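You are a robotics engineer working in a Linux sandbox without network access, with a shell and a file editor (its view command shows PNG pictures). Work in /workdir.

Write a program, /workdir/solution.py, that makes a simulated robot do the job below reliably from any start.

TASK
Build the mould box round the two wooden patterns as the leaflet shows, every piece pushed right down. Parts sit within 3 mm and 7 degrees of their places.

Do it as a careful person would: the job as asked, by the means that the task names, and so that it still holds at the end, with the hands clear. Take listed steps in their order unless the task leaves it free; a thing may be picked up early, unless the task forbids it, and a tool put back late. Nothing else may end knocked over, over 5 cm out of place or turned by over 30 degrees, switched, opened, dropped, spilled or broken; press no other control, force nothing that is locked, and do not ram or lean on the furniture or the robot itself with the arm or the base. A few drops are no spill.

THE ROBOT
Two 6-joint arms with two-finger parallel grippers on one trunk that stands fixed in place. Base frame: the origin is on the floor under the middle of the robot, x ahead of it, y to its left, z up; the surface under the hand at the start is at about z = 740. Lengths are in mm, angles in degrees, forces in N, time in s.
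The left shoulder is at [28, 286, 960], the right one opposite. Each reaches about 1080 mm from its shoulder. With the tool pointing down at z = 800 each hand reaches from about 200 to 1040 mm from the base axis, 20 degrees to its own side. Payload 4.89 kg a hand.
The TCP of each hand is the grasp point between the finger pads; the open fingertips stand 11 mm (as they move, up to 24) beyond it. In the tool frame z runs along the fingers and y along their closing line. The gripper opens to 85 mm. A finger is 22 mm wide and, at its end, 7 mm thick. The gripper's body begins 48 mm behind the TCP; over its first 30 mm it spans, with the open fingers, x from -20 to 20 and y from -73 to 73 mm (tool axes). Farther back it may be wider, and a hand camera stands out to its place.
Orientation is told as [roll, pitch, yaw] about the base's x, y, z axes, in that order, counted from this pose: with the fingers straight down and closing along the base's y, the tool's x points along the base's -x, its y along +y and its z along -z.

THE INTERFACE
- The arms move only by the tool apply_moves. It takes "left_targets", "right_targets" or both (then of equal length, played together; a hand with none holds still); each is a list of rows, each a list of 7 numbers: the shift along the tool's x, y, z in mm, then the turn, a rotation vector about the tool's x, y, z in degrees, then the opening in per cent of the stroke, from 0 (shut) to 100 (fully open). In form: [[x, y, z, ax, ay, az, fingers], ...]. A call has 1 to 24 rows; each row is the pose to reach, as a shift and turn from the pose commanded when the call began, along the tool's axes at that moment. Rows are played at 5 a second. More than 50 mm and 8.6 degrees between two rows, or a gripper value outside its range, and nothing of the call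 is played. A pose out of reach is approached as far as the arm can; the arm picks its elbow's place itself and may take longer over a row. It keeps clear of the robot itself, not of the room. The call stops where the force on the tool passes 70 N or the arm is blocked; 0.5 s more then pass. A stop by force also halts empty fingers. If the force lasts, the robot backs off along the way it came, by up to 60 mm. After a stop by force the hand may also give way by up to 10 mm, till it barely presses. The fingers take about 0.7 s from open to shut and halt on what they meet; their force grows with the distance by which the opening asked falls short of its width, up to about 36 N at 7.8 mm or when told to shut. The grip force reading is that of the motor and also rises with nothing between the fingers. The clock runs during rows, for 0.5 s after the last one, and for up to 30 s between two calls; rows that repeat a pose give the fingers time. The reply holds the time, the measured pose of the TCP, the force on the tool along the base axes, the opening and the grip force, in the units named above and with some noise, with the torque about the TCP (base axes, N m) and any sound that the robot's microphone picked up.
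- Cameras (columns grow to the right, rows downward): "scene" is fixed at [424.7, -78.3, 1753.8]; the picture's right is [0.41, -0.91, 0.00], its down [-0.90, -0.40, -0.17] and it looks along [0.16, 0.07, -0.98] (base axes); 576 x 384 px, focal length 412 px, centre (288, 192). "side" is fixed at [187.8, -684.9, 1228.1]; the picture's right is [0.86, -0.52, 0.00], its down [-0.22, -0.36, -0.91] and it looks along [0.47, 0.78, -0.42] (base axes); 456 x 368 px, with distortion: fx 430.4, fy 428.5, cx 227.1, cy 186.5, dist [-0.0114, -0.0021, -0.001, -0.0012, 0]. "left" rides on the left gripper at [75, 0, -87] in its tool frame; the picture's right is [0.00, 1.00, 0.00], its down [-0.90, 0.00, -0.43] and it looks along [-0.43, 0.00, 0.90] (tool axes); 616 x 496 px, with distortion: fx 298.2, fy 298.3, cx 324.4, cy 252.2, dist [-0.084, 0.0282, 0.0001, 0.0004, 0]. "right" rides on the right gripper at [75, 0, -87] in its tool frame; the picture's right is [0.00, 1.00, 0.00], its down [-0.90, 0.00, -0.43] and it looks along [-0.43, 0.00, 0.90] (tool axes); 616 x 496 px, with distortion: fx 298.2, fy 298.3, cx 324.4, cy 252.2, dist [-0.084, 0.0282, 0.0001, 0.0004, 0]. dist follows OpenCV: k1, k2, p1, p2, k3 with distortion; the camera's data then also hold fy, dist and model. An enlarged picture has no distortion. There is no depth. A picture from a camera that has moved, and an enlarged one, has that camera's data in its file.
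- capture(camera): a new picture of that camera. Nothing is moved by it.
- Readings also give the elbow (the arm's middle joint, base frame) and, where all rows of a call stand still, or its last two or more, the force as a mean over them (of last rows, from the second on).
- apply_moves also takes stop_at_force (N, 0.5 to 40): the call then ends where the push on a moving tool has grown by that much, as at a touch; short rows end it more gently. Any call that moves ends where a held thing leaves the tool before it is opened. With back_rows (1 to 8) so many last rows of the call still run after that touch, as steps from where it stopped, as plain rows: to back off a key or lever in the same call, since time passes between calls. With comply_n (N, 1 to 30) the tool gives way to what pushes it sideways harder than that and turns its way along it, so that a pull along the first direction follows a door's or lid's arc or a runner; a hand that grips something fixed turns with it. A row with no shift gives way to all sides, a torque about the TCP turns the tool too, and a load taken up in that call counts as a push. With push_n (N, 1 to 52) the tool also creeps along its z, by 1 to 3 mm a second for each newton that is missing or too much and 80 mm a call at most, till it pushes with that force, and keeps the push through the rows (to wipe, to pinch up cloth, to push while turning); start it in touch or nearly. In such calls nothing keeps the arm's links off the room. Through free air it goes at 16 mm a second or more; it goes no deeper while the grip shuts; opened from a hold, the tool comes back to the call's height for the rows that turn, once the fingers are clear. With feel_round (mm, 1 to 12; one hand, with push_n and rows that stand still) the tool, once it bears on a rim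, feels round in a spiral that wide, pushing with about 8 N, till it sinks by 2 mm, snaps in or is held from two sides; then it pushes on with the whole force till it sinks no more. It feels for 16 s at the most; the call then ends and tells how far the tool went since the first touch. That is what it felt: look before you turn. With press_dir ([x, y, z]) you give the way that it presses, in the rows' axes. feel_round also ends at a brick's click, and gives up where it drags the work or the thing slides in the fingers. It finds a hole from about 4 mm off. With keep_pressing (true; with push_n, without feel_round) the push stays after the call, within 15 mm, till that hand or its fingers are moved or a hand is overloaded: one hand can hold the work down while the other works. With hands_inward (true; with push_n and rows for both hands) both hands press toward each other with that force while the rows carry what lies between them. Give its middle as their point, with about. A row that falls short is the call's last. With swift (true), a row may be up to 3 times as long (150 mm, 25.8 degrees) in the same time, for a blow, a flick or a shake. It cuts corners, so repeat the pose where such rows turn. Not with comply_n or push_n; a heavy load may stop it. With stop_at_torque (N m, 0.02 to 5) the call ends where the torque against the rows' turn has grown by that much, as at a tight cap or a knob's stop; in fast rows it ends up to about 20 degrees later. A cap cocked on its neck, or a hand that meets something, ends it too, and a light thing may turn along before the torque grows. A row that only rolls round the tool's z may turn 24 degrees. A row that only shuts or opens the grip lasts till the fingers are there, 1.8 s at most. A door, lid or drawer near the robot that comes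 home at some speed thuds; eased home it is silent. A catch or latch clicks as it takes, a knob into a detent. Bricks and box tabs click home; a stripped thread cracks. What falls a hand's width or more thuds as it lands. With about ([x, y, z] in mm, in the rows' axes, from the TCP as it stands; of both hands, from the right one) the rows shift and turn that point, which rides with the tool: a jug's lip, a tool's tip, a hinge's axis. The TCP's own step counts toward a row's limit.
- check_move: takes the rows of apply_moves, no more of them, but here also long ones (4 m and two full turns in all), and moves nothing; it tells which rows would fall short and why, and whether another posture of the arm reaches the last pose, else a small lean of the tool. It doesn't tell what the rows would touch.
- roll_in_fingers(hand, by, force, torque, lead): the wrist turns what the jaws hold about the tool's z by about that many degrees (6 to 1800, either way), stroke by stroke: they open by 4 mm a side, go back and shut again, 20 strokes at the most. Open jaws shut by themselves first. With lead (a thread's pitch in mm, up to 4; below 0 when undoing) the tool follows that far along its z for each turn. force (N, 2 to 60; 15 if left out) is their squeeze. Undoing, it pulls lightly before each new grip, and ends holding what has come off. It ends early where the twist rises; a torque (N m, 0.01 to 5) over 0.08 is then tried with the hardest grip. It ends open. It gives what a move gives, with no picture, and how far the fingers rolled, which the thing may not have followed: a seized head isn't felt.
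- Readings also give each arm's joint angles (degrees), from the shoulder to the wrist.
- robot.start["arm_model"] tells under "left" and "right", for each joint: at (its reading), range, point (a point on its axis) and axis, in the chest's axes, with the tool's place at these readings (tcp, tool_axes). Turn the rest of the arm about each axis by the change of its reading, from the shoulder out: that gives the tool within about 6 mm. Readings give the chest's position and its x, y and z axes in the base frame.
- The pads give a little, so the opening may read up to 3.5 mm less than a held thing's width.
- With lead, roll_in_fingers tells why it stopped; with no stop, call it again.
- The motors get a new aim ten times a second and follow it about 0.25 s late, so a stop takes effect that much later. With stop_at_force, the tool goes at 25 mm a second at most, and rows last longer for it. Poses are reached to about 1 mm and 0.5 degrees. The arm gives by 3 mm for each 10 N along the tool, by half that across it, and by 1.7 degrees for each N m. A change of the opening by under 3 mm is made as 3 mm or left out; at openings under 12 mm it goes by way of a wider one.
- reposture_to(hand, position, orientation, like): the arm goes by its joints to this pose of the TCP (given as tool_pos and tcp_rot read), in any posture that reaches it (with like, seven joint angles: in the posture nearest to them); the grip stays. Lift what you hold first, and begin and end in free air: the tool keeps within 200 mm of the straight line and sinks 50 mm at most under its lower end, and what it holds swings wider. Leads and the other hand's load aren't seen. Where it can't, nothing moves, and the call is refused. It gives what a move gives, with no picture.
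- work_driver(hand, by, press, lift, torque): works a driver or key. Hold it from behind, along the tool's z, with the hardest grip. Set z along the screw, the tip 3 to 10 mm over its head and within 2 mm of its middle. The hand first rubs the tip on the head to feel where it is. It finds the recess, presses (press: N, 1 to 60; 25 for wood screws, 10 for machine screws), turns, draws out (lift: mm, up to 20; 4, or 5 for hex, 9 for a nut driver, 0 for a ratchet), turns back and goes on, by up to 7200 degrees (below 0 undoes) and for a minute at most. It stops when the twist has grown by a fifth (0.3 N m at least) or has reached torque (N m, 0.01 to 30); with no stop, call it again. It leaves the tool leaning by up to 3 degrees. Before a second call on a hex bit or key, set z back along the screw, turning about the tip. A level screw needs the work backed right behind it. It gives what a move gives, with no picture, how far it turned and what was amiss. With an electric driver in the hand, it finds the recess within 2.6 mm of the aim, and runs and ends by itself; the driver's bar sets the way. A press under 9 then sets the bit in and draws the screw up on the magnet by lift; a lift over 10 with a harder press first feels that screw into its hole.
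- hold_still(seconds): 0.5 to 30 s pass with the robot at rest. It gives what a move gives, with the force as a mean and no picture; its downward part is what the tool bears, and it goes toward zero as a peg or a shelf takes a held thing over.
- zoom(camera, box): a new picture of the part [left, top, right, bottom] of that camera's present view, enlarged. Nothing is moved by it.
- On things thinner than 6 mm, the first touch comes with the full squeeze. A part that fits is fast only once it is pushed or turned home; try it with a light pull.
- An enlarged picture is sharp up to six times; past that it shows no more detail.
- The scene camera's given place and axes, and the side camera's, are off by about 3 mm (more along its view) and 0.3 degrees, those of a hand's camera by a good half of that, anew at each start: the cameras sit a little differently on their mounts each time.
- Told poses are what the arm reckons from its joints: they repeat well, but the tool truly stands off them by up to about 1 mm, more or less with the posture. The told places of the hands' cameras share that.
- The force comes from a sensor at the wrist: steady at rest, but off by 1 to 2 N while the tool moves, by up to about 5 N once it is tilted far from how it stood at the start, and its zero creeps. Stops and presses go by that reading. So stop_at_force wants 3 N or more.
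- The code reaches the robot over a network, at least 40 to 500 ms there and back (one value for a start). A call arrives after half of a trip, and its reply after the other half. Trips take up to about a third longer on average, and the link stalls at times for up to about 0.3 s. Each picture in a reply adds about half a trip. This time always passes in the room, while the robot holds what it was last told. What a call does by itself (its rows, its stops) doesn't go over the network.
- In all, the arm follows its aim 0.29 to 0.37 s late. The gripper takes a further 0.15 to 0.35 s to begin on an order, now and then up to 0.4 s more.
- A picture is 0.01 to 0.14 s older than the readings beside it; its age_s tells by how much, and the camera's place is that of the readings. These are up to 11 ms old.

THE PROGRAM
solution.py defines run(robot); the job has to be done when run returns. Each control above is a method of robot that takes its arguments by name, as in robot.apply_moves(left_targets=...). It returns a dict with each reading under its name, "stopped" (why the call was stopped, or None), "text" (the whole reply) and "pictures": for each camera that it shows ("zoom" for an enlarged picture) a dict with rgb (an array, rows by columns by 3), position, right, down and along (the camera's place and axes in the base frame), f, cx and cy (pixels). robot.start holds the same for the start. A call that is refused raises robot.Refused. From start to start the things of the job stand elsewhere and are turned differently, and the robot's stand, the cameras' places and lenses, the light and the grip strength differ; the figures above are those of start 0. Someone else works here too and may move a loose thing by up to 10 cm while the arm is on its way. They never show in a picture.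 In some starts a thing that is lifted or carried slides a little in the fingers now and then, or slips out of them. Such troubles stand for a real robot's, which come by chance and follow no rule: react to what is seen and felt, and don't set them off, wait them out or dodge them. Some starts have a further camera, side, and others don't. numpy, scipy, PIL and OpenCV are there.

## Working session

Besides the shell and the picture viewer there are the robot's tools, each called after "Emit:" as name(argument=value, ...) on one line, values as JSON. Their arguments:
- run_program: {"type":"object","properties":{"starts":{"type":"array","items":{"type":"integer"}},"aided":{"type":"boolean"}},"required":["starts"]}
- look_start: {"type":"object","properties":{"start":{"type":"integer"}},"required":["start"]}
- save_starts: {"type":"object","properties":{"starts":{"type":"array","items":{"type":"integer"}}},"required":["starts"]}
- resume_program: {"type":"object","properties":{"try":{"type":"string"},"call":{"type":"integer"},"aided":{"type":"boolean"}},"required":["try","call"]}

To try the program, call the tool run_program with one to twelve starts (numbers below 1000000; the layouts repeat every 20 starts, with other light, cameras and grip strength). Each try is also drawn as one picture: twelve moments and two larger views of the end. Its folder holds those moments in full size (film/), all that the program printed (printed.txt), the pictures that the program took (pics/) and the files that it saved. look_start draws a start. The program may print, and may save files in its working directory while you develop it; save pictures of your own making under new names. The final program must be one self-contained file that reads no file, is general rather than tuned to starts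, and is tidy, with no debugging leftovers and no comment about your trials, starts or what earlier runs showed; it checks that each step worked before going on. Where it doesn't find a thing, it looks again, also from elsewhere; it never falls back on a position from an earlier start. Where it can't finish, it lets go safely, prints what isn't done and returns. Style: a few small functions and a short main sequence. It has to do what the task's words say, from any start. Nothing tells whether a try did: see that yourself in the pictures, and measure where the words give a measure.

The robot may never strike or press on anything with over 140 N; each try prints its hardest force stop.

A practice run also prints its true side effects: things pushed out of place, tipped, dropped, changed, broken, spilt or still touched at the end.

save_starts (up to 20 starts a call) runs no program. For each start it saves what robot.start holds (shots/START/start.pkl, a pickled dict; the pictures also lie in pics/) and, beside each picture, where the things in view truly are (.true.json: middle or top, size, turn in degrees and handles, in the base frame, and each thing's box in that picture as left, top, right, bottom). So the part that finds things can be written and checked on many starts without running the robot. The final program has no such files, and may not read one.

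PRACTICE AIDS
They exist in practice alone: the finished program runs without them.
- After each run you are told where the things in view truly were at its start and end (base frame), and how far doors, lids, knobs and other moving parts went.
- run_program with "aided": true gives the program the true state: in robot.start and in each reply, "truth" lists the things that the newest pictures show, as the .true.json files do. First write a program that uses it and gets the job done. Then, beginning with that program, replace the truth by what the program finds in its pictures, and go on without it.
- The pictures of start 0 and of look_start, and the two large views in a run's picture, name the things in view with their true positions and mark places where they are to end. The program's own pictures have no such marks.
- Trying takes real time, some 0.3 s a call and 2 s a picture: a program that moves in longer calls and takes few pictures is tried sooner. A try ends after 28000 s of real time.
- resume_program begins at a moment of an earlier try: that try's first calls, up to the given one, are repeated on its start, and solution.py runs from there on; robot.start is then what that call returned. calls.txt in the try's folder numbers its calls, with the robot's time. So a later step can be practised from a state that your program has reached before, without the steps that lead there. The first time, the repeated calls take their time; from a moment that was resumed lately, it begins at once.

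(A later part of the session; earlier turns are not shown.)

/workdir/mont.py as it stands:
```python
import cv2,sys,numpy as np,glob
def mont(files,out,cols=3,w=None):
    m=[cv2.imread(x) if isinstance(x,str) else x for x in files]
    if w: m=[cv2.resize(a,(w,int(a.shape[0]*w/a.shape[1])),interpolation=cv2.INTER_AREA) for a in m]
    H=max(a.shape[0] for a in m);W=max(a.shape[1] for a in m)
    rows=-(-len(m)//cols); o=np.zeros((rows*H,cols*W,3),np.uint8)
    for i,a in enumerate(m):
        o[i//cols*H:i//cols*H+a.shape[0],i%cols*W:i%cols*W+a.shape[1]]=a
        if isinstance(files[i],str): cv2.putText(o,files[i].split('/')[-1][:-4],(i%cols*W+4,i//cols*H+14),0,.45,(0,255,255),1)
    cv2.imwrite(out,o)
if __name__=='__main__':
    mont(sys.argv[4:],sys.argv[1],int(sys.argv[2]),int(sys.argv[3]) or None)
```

View /tmp/a.png

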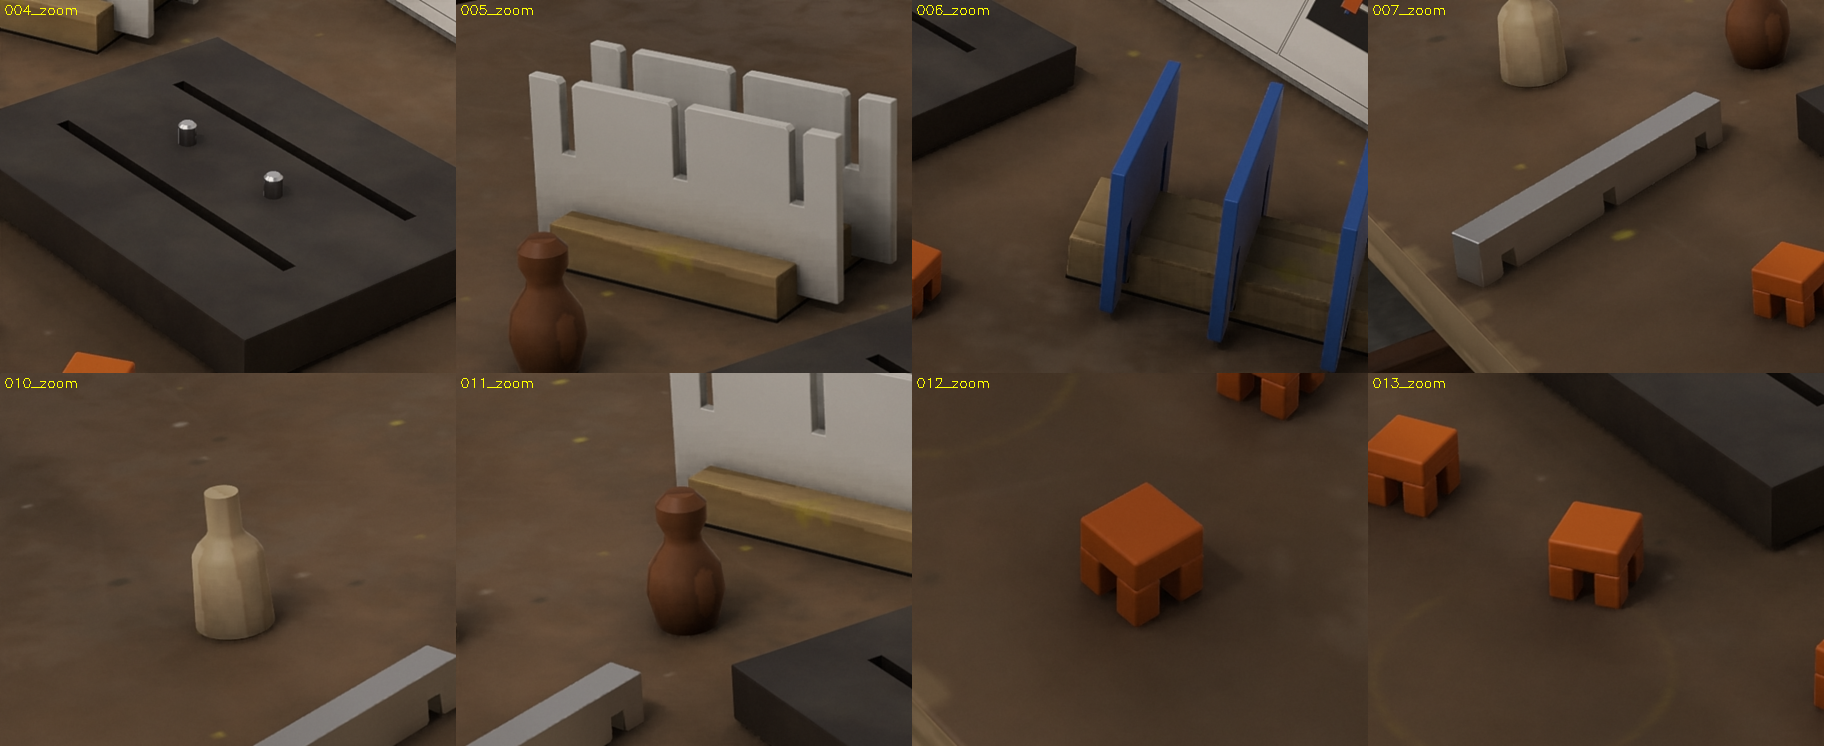

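View /tmp/b.png

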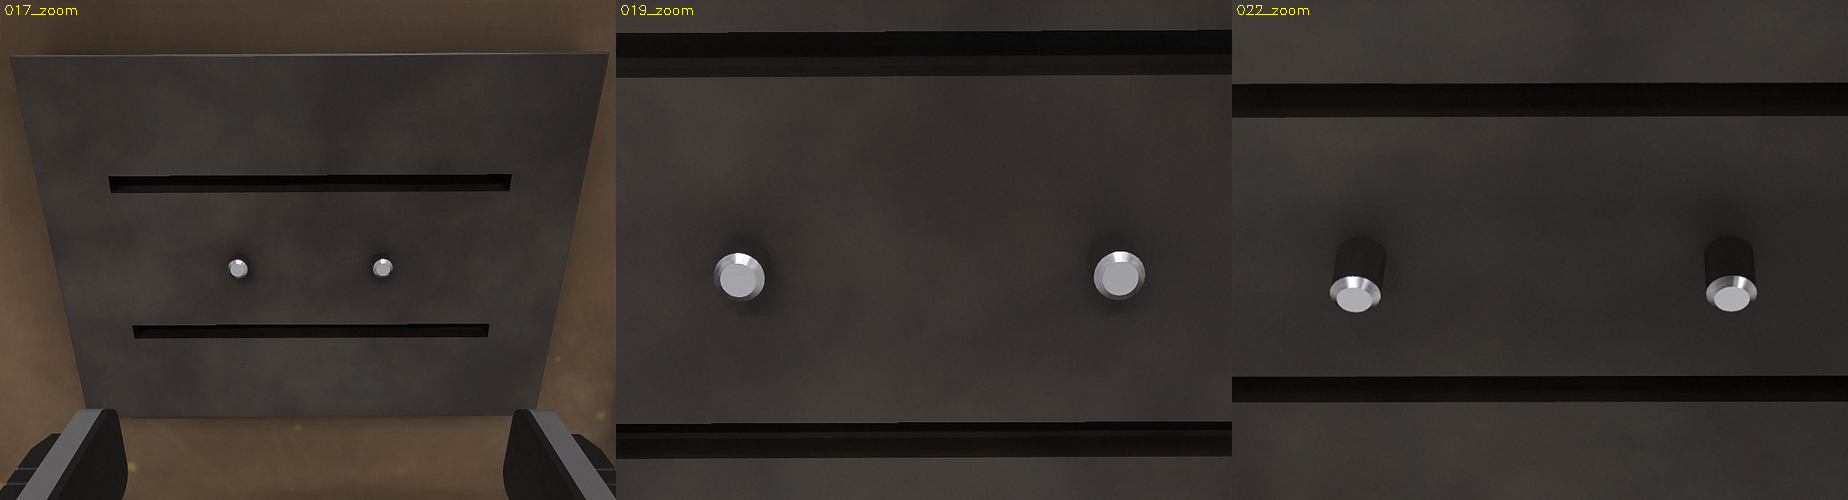

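View /tmp/c.png

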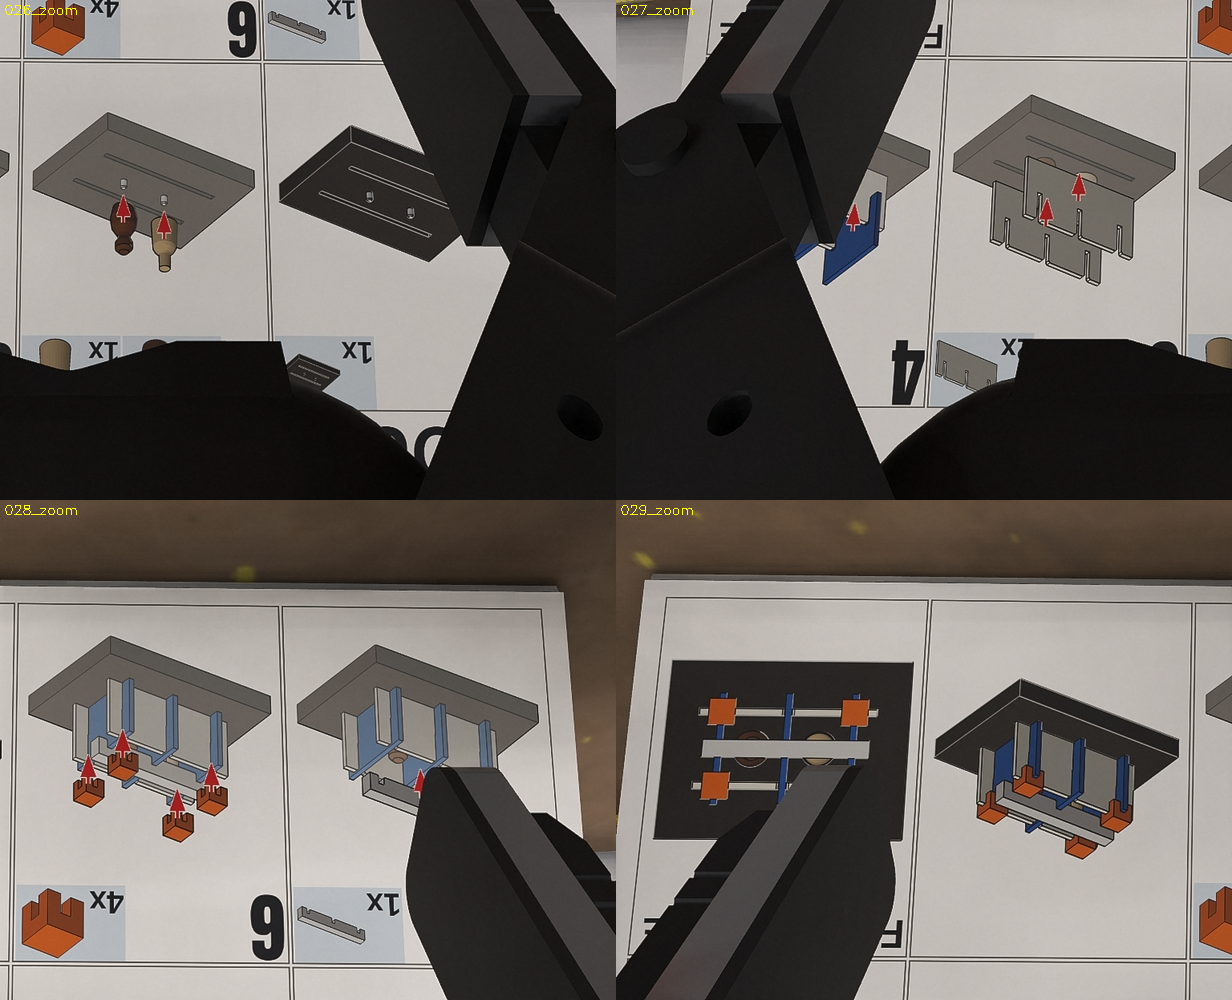

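View /workdir/runs/003_start0/film.png

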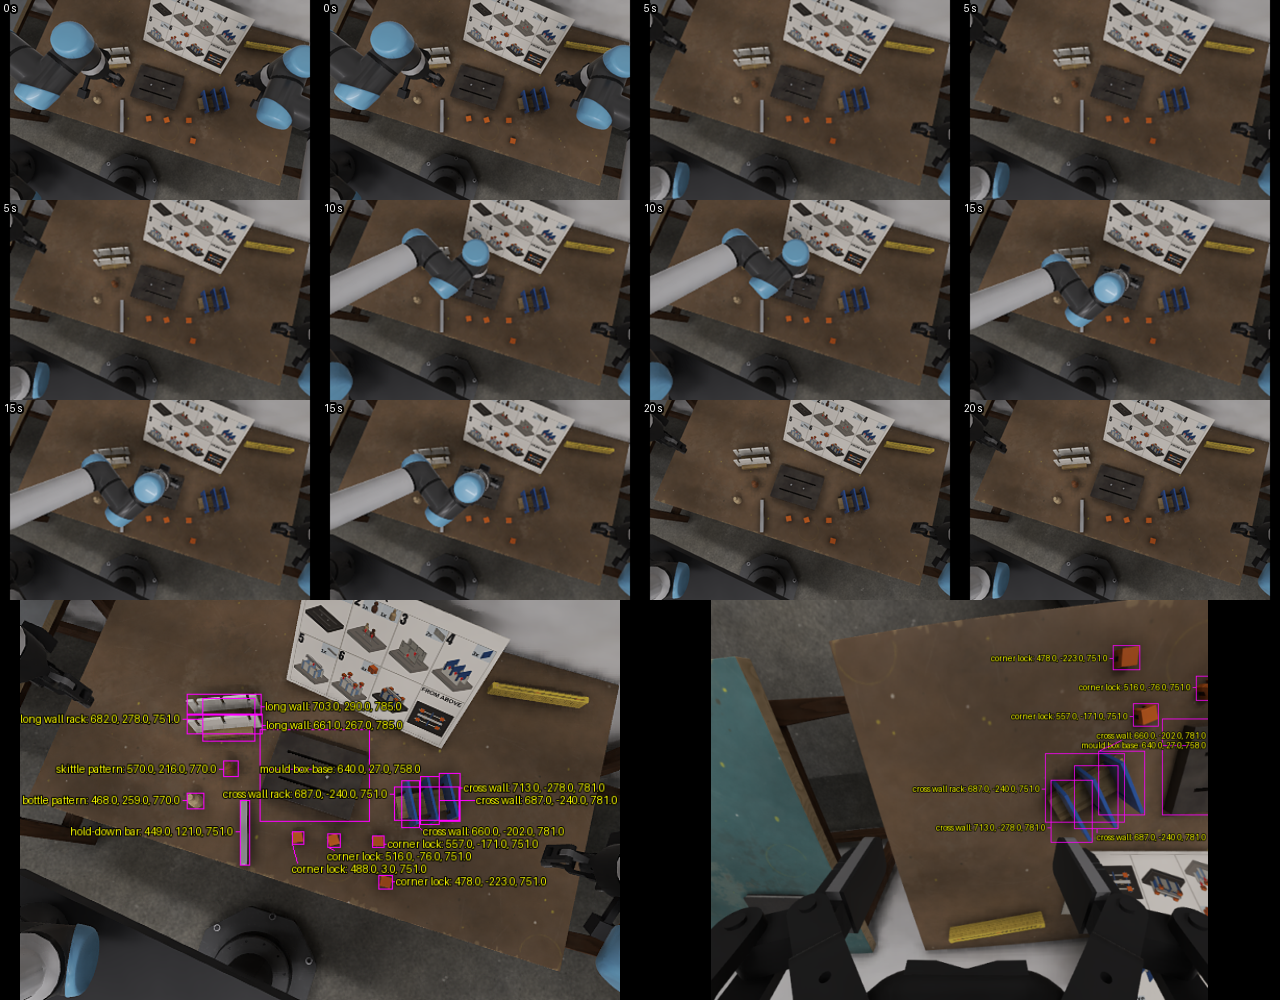

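Emit:
look_start(start=1)

```text
time_s: 0.0
left_tool_pos: [656.5, 159.1, 1012.9]
left_tcp_rot: [0.0, 0.0, 0.0]
left_wrist_force: [0.0, 0.0, 0.0]
left_ft_torque: [0.0, 0.0, 0.0]
left_finger_gap: 85.3
left_gripper_force: 0.2
left_joint angles: [11.7, 21.8, 0.0, 82.9, 104.7, 90.0, 11.8]
left_elbow: [212.9, 380.9, 1355.1]
right_tool_pos: [491.8, -351.9, 1082.7]
right_tcp_rot: [0.1, -0.1, 0.0]
right_wrist_force: [0.0, 0.0, 0.0]
right_ft_torque: [0.0, 0.0, 0.0]
right_finger_gap: 85.3
right_gripper_force: 0.0
right_joint angles: [-9.0, -9.8, 0.0, 107.8, 98.0, 89.9, -9.0]
right_elbow: [-11.0, -401.9, 1379.1]
chest position: [-0.0, 0.1, 959.8]
chest axes: [[1.0, 0.0002, 0.0], [-0.0002, 1.0, 0.0], [0.0, 0.0, 1.0]]
pictures: runs/004_start1/pics/000_scene.png, runs/004_start1/pics/000_right.png, runs/004_start1/pics/000_left.png, runs/004_start1/pics/000_side.png
```

```bash
cd /workdir; mkdir -p dev; cat > dev/basic.py <<'E'
import numpy as np, cv2, pickle
from scipy.spatial.transform import Rotation as Rot
R0=np.diag([-1.,1,-1])
def Rm(rpy): return Rot.from_euler('xyz',rpy,degrees=True).as_matrix()@R0
class B:
    def __init__(s,robot):
        s.robot=robot; r=robot.start; s.log=[]
        s.st={h:(np.array(r[h+'_tool_pos']),Rm(r[h+'_tcp_rot'])) for h in('left','right')}
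        s.g={'left':100,'right':100}
    def go(s,h,p,R,g=None,hold=1,step=40,**kw):
        g=s.g[h] if g is None else g; s.g[h]=g
        p0,Ra=s.st[h]; p=np.array(p,float)
        d=Ra.T@(p-p0); rv=Rot.from_matrix(Ra.T@R).as_rotvec(degrees=True)
        n=int(max(1,np.ceil(np.linalg.norm(d)/step),np.ceil(np.linalg.norm(rv)/8)))
        rows=[[*(d*k/n),*(rv*k/n),g] for k in range(1,n+1)]
        rows+=[rows[-1]]*min(hold,24-n)
        rows=[[float(x) for x in r] for r in rows]
        r=s.robot.apply_moves(**{h+'_targets':rows},**kw); s.st[h]=(p,R); s.last=r
        print(h,np.round(p,1),r['stopped'],r[h+'_tool_pos'],r[h+'_tcp_rot'],r[h+'_wrist_force'],r[h+'_ft_torque'],r[h+'_finger_gap'],r[h+'_gripper_force'])
        return r
    def shot(s,cam,p,w,tag):
        c=s.robot.capture(camera=cam)['pictures'][cam] if w is None else None
        if c is None:
            tp,R=s.st[cam]
            pos=tp+R@[75,0,-87]; c=dict(position=pos,right=R@[0,1,0],down=R@[-.9034,0,-.4288],along=R@[-.4288,0,.9034],f=298.2,cx=324.4,cy=252.2)
            H,W=496,616
            d=np.array(p,float)-c['position']; z=d@c['along']
            u=c['cx']+c['f']*(d@c['right'])/z; v=c['cy']+c['f']*(d@c['down'])/z
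            hw=min(W/2,max(W/12,w/2*c['f']/z)); hh=hw*H/W
            u=np.clip(u,hw,W-hw); v=np.clip(v,hh,H-hh)
            r=s.robot.zoom(camera=cam,box=[float(u-hw),float(v-hh),float(u+hw),float(v+hh)])
            c=r['pictures']['zoom']
        c['tag']=tag; c['cam']=cam; c['read']={k:v for k,v in s.last.items() if k not in('pictures','text')}
        s.log.append(c)
    def view(s,h,p,yaw,tilt,dist,w,tag,g=None):
        R=Rot.from_euler('z',yaw,degrees=True).as_matrix()@Rot.from_euler('y',-tilt,degrees=True).as_matrix()@R0
        al=R@[-.2,0,.98]
        s.go(h,np.array(p)-dist*al-R@[75,0,-87],R,g,hold=3)
        s.shot(h,p,w,tag)
    def save(s,n): pickle.dump(s.log,open(n,'wb'))
E
cat dev/basic.py > solution.py; cat >> solution.py <<'E'
def run(robot):
    b=B(robot)
    b.go('right',[600,-450,1060],R0)
    P=[640,27,764]
    for yaw,tilt,d in((6,-10,260),(6,25,260),(90,-10,260),(90,25,260),(-80,-10,260),(-80,25,260),(-40,5,230),(50,5,330)):
        b.view('left',P,yaw,tilt,d,270,'base')
        b.shot('left',P,90,'basez')
    b.view('left',[661,267,790],30,45,260,200,'long')
    b.shot('left',[661+30,267-52,810],80,'longz')
    b.view('left',[661,267,790],-30,20,260,200,'long')
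    b.view('left',[682,278,790],-60,-10,260,200,'long')
    b.view('left',[468,259,770],0,50,260,90,'bottle')
    b.view('left',[468,259,770],-50,0,220,70,'bottle')
    b.view('left',[570,216,770],40,50,280,90,'skittle')
    b.view('left',[570,216,770],-50,0,220,70,'skittle')
    b.view('left',[449,121,751],-65,45,280,180,'bar')
    b.shot('left',[449,121,751],50,'barz')
    b.view('left',[449,121,751],20,0,220,180,'bar')
    b.go('left',[500,400,1060],R0)
    for g in (100,60,40,28,18,7,0):
        b.go('left',[500,400,1060],R0,g,hold=8); b.shot('left',None,None,'fing%d'%g)
    b.shot('left',[500,400,1050],70,'fingz')
    b.view('right',[713,-278,785],125-30,50,260,150,'cross')
    b.view('right',[713,-278,785],60,25,260,150,'cross')
    b.view('right',[687,-240,785],35,-10,260,200,'cross')
    b.view('right',[478,-223,751],8,50,260,50,'lock')
    b.view('right',[478,-223,751],50,10,220,50,'lock')
    b.go('right',[600,-450,1060],R0)
    b.save('geo.pkl')
E
```

```text
(no output)
```

Emit:
run_program(starts=[0])

```text
start 0: the program ran to its end; ended at 104 s after 72 calls; force stops 0; side effects: none; picture: runs/005_start0/film.png
truly, at the start (base frame, mm): mould box base middle [640.0, 27.0, 758.0], turned -84.0 degrees; bottle pattern middle [468.0, 259.0, 770.0], turned -3.0 degrees; skittle pattern middle [570.0, 216.0, 770.0], turned -24.0 degrees; long wall middle [661.0, 267.0, 785.0], turned -60.0 degrees; long wall middle [703.0, 290.0, 785.0], turned -60.0 degrees; cross wall middle [660.0, -202.0, 781.0], turned 35.0 degrees; cross wall middle [687.0, -240.0, 781.0], turned 35.0 degrees; cross wall middle [713.0, -278.0, 781.0], turned 35.0 degrees; hold-down bar middle [449.0, 121.0, 751.0], turned 25.0 degrees; corner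 lock middle [516.0, -76.0, 751.0], turned 41.0 degrees; corner lock middle [557.0, -171.0, 751.0], turned 24.0 degrees; corner lock middle [488.0, 3.0, 751.0], turned -56.0 degrees; corner lock middle [478.0, -223.0, 751.0], turned -82.0 degrees; cross wall rack middle [687.0, -240.0, 751.0], turned -55.0 degrees; long wall rack middle [682.0, 278.0, 751.0], turned -60.0 degrees; leaflet middle [929.0, -18.0, 873.0], turned -91.0 degrees
truly, at the end (base frame, mm): mould box base middle [640.0, 27.0, 758.0], turned -84.0 degrees; bottle pattern middle [468.0, 259.0, 770.0], turned -3.0 degrees; skittle pattern middle [570.0, 216.0, 770.0], turned -24.0 degrees; long wall middle [661.0, 267.0, 785.0], turned -60.0 degrees; long wall middle [703.0, 290.0, 785.0], turned -60.0 degrees; cross wall middle [660.0, -202.0, 781.0], turned 35.0 degrees; cross wall middle [687.0, -240.0, 781.0], turned 35.0 degrees; cross wall middle [713.0, -278.0, 781.0], turned 35.0 degrees; hold-down bar middle [449.0, 121.0, 751.0], turned 25.0 degrees; corner lock middle [516.0, -76.0, 751.0], turned 41.0 degrees; corner lock middle [557.0, -171.0, 751.0], turned 24.0 degrees; corner lock middle [488.0, 3.0, 751.0], turned -56.0 degrees; corner lock middle [478.0, -223.0, 751.0], turned -82.0 degrees; long wall rack middle [682.0, 278.0, 751.0], turned -60.0 degrees; cross wall rack middle [687.0, -240.0, 751.0], turned -55.0 degrees
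.1 951.3] None [707.2, 232.7, 951.1] [0.0, 10.0, -59.8] [0.0, 0.4, -0.1] [-0.08, 0.02, -0.01] 85.2 0.0
left [354.2 259.  895.5] None [417.2, 254.0, 905.6] [6.1, -39.7, -13.9] [2.0, -0.7, -0.5] [0.0, 0.15, 0.09] 85.2 0.1
left [487.9 235.3 898.6] None [543.0, 209.8, 882.7] [-4.9, 10.0, -60.3] [-0.4, -0.5, 0.0] [0.06, -0.04, -0.02] 85.2 0.0
left [469.4 131.6 905. ] None [508.3, 109.3, 883.9] [13.9, -44.4, 20.0] [2.1, 1.1, 0.3] [-0.17, 0.25, 0.1] 85.2 0.1
left [589.9 192.3 898.6] None [634.7, 151.2, 861.8] [-4.8, 10.0, -60.0] [-0.8, -0.4, -0.3] [0.03, -0.13, -0.04] 85.2 0.0
left [398.7 228.9 896.9] None [455.5, 217.2, 896.0] [-8.9, -36.2, -68.7] [-1.5, -1.7, 0.3] [0.18, -0.18, 0.13] 85.2 0.0
left [478.1 131.6 879.6] None [512.6, 111.5, 857.9] [7.8, 7.8, 10.9] [-0.4, 0.0, -0.2] [-0.02, -0.02, -0.02] 85.2 0.0
left [ 500.  400. 1060.] None [609.6, 351.5, 1052.9] [4.7, 10.0, -9.2] [-0.6, -0.5, -0.4] [0.06, -0.08, -0.05] 85.2 0.0
left [ 500.  400. 1060.] None [609.5, 351.3, 1052.7] [4.7, 10.0, -9.2] [-0.5, -0.2, -0.1] [0.03, -0.07, -0.04] 85.2 0.0
left [ 500.  400. 1060.] None [609.5, 351.3, 1052.7] [4.7, 10.0, -9.2] [-0.6, -0.4, -0.3] [0.04, -0.07, -0.04] 51.2 0.0
left [ 500.  400. 1060.] None [609.5, 351.3, 1052.7] [4.7, 10.0, -9.2] [-0.3, -0.4, 0.1] [0.04, -0.06, -0.04] 34.5 0.1
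left [ 500.  400. 1060.] None [609.5, 351.3, 1052.7] [4.7, 10.0, -9.2] [-0.5, -0.4, -0.3] [0.04, -0.07, -0.04] 24.5 0.0
left [ 500.  400. 1060.] None [609.5, 351.3, 1052.7] [4.7, 10.0, -9.2] [-0.5, -0.7, -0.5] [0.09, -0.06, -0.05] 15.2 0.1
left [ 500.  400. 1060.] None [609.5, 351.3, 1052.7] [4.7, 10.0, -9.2] [-0.6, 0.0, -0.3] [0.0, -0.08, -0.04] 6.8 0.2
left [ 500.  400. 1060.] None [609.5, 351.3, 1052.7] [4.7, 10.0, -9.2] [-0.5, -0.3, 0.1] [0.02, -0.09, -0.04] 0.0 28.9
right [ 722.9 -391.3  910.5] None [722.9, -391.1, 910.4] [0.1, -50.0, 95.0] [0.7, -0.4, 0.4] [0.06, 0.05, 0.04] 85.2 0.1
right [ 688.  -321.4  946.8] None [688.1, -321.1, 946.7] [0.1, -25.1, 59.8] [1.5, 0.0, 0.0] [0.03, 0.23, 0.04] 85.2 0.0
right [ 729.4 -210.3  946.3] None [729.2, -210.4, 946.1] [-0.1, 9.9, 35.0] [-0.7, -0.2, -0.5] [0.02, -0.12, 0.01] 85.2 0.1
right [ 365.3 -238.8  876.5] None [419.6, -234.0, 887.0] [-2.1, -41.3, 13.3] [1.4, 1.5, -0.3] [-0.1, 0.23, -0.19] 85.2 0.0
right [ 483.3 -216.7  883. ] None [535.1, -205.0, 875.4] [4.6, -2.1, 53.1] [-0.3, 0.8, 0.1] [-0.12, -0.05, -0.01] 85.2 0.2
right [ 600. -450. 1060.] None [692.4, -419.6, 1044.7] [-2.9, 8.4, 3.4] [-0.9, 0.8, -0.4] [-0.14, -0.16, 0.02] 85.2 0.1
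```

```bash
cd /workdir; ls runs/005_start0; head -20 runs/005_start0/printed.txt; python3 - <<'E'
import pickle,cv2,sys
sys.path.insert(0,'.')
from mont import mont
import glob
L=pickle.load(open(glob.glob('runs/005_start0/**/geo.pkl',recursive=True)[0],'rb'))
ims=[]
for i,c in enumerate(L):
    m=cv2.cvtColor(c['rgb'],cv2.COLOR_RGB2BGR).copy(); cv2.putText(m,f"{i} {c['tag']}",(4,16),0,.6,(0,255,255),1); ims.append(m)
mont(ims[:16],'/tmp/a.png',4,460); mont(ims[16:],'/tmp/b.png',5,380)
E
```

```text
calls.txt
film
film.png
geo.pkl
pics
printed.txt
solution.py
right [ 600. -450. 1060.] None [599.9, -449.5, 1060.2] [0.0, -0.1, 0.0] [0.5, 0.3, -0.4] [-0.05, 0.08, 0.0] 85.2 0.0
left [691.5  32.4 925.3] None [691.8, 32.3, 925.2] [0.0, 9.8, 6.0] [-0.8, -0.3, -0.1] [0.02, -0.08, -0.03] 85.2 0.0
left [590.2  21.8 925.8] None [590.4, 21.5, 926.0] [0.0, -24.7, 6.0] [0.9, 0.1, 0.0] [-0.05, 0.1, 0.03] 85.2 0.3
left [640.   78.8 925.3] None [640.4, 79.0, 925.2] [0.1, 10.1, 90.1] [-0.7, -0.7, 0.7] [0.06, -0.12, 0.0] 85.2 0.0
left [640.  -23.1 925.8] None [640.5, -23.2, 925.4] [0.0, -24.9, 90.2] [0.8, 0.9, -0.6] [-0.11, 0.13, 0.04] 85.2 0.1
left [649.  -24.  925.3] None [649.1, -24.8, 925.3] [-0.2, 9.9, -80.2] [0.4, 0.0, -0.2] [-0.01, 0.08, -0.01] 85.2 0.0
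left [631.3  76.3 925.8] None [631.7, 76.5, 925.7] [0.1, -25.1, -80.1] [-0.7, -0.9, 0.3] [0.1, -0.14, 0.05] 85.2 0.1
left [652.9  16.2 904.4] None [652.7, 16.4, 904.4] [-0.1, -5.0, -40.0] [-0.2, -0.1, -0.1] [-0.03, 0.0, 0.03] 85.2 0.0
left [ 632.5   18.1 1000.3] None [632.2, 17.9, 1000.3] [-0.2, -5.2, 49.8] [-0.4, 0.1, -0.1] [-0.05, -0.06, -0.03] 85.2 0.1
left [572.3 215.8 924.9] None [572.3, 215.4, 924.5] [-0.2, -45.0, 30.3] [2.6, 0.6, -0.3] [-0.09, 0.23, 0.12] 85.2 0.0
left [630.  284.9 955.5] None [629.8, 284.7, 955.2] [0.0, -20.4, -29.9] [-0.2, 0.1, -0.2] [-0.08, -0.05, -0.01] 85.2 0.0
left [707.9 233.1 951.3] None [707.2, 232.7, 951.1] [0.0, 10.0, -59.8] [0.0, 0.4, -0.1] [-0.08, 0.02, -0.01] 85.2 0.0
left [354.2 259.  895.5] None [417.2, 254.0, 905.6] [6.1, -39.7, -13.9] [2.0, -0.7, -0.5] [0.0, 0.15, 0.09] 85.2 0.1
left [487.9 235.3 898.6] None [543.0, 209.8, 882.7] [-4.9, 10.0, -60.3] [-0.4, -0.5, 0.0] [0.06, -0.04, -0.02] 85.2 0.0
left [469.4 131.6 905. ] None [508.3, 109.3, 883.9] [13.9, -44.4, 20.0] [2.1, 1.1, 0.3] [-0.17, 0.25, 0.1] 85.2 0.1
left [589.9 192.3 898.6] None [634.7, 151.2, 861.8] [-4.8, 10.0, -60.0] [-0.8, -0.4, -0.3] [0.03, -0.13, -0.04] 85.2 0.0
left [398.7 228.9 896.9] None [455.5, 217.2, 896.0] [-8.9, -36.2, -68.7] [-1.5, -1.7, 0.3] [0.18, -0.18, 0.13] 85.2 0.0
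left [478.1 131.6 879.6] None [512.6, 111.5, 857.9] [7.8, 7.8, 10.9] [-0.4, 0.0, -0.2] [-0.02, -0.02, -0.02] 85.2 0.0
left [ 500.  400. 1060.] None [609.6, 351.5, 1052.9] [4.7, 10.0, -9.2] [-0.6, -0.5, -0.4] [0.06, -0.08, -0.05] 85.2 0.0
left [ 500.  400. 1060.] None [609.5, 351.3, 1052.7] [4.7, 10.0, -9.2] [-0.5, -0.2, -0.1] [0.03, -0.07, -0.04] 85.2 0.0
```

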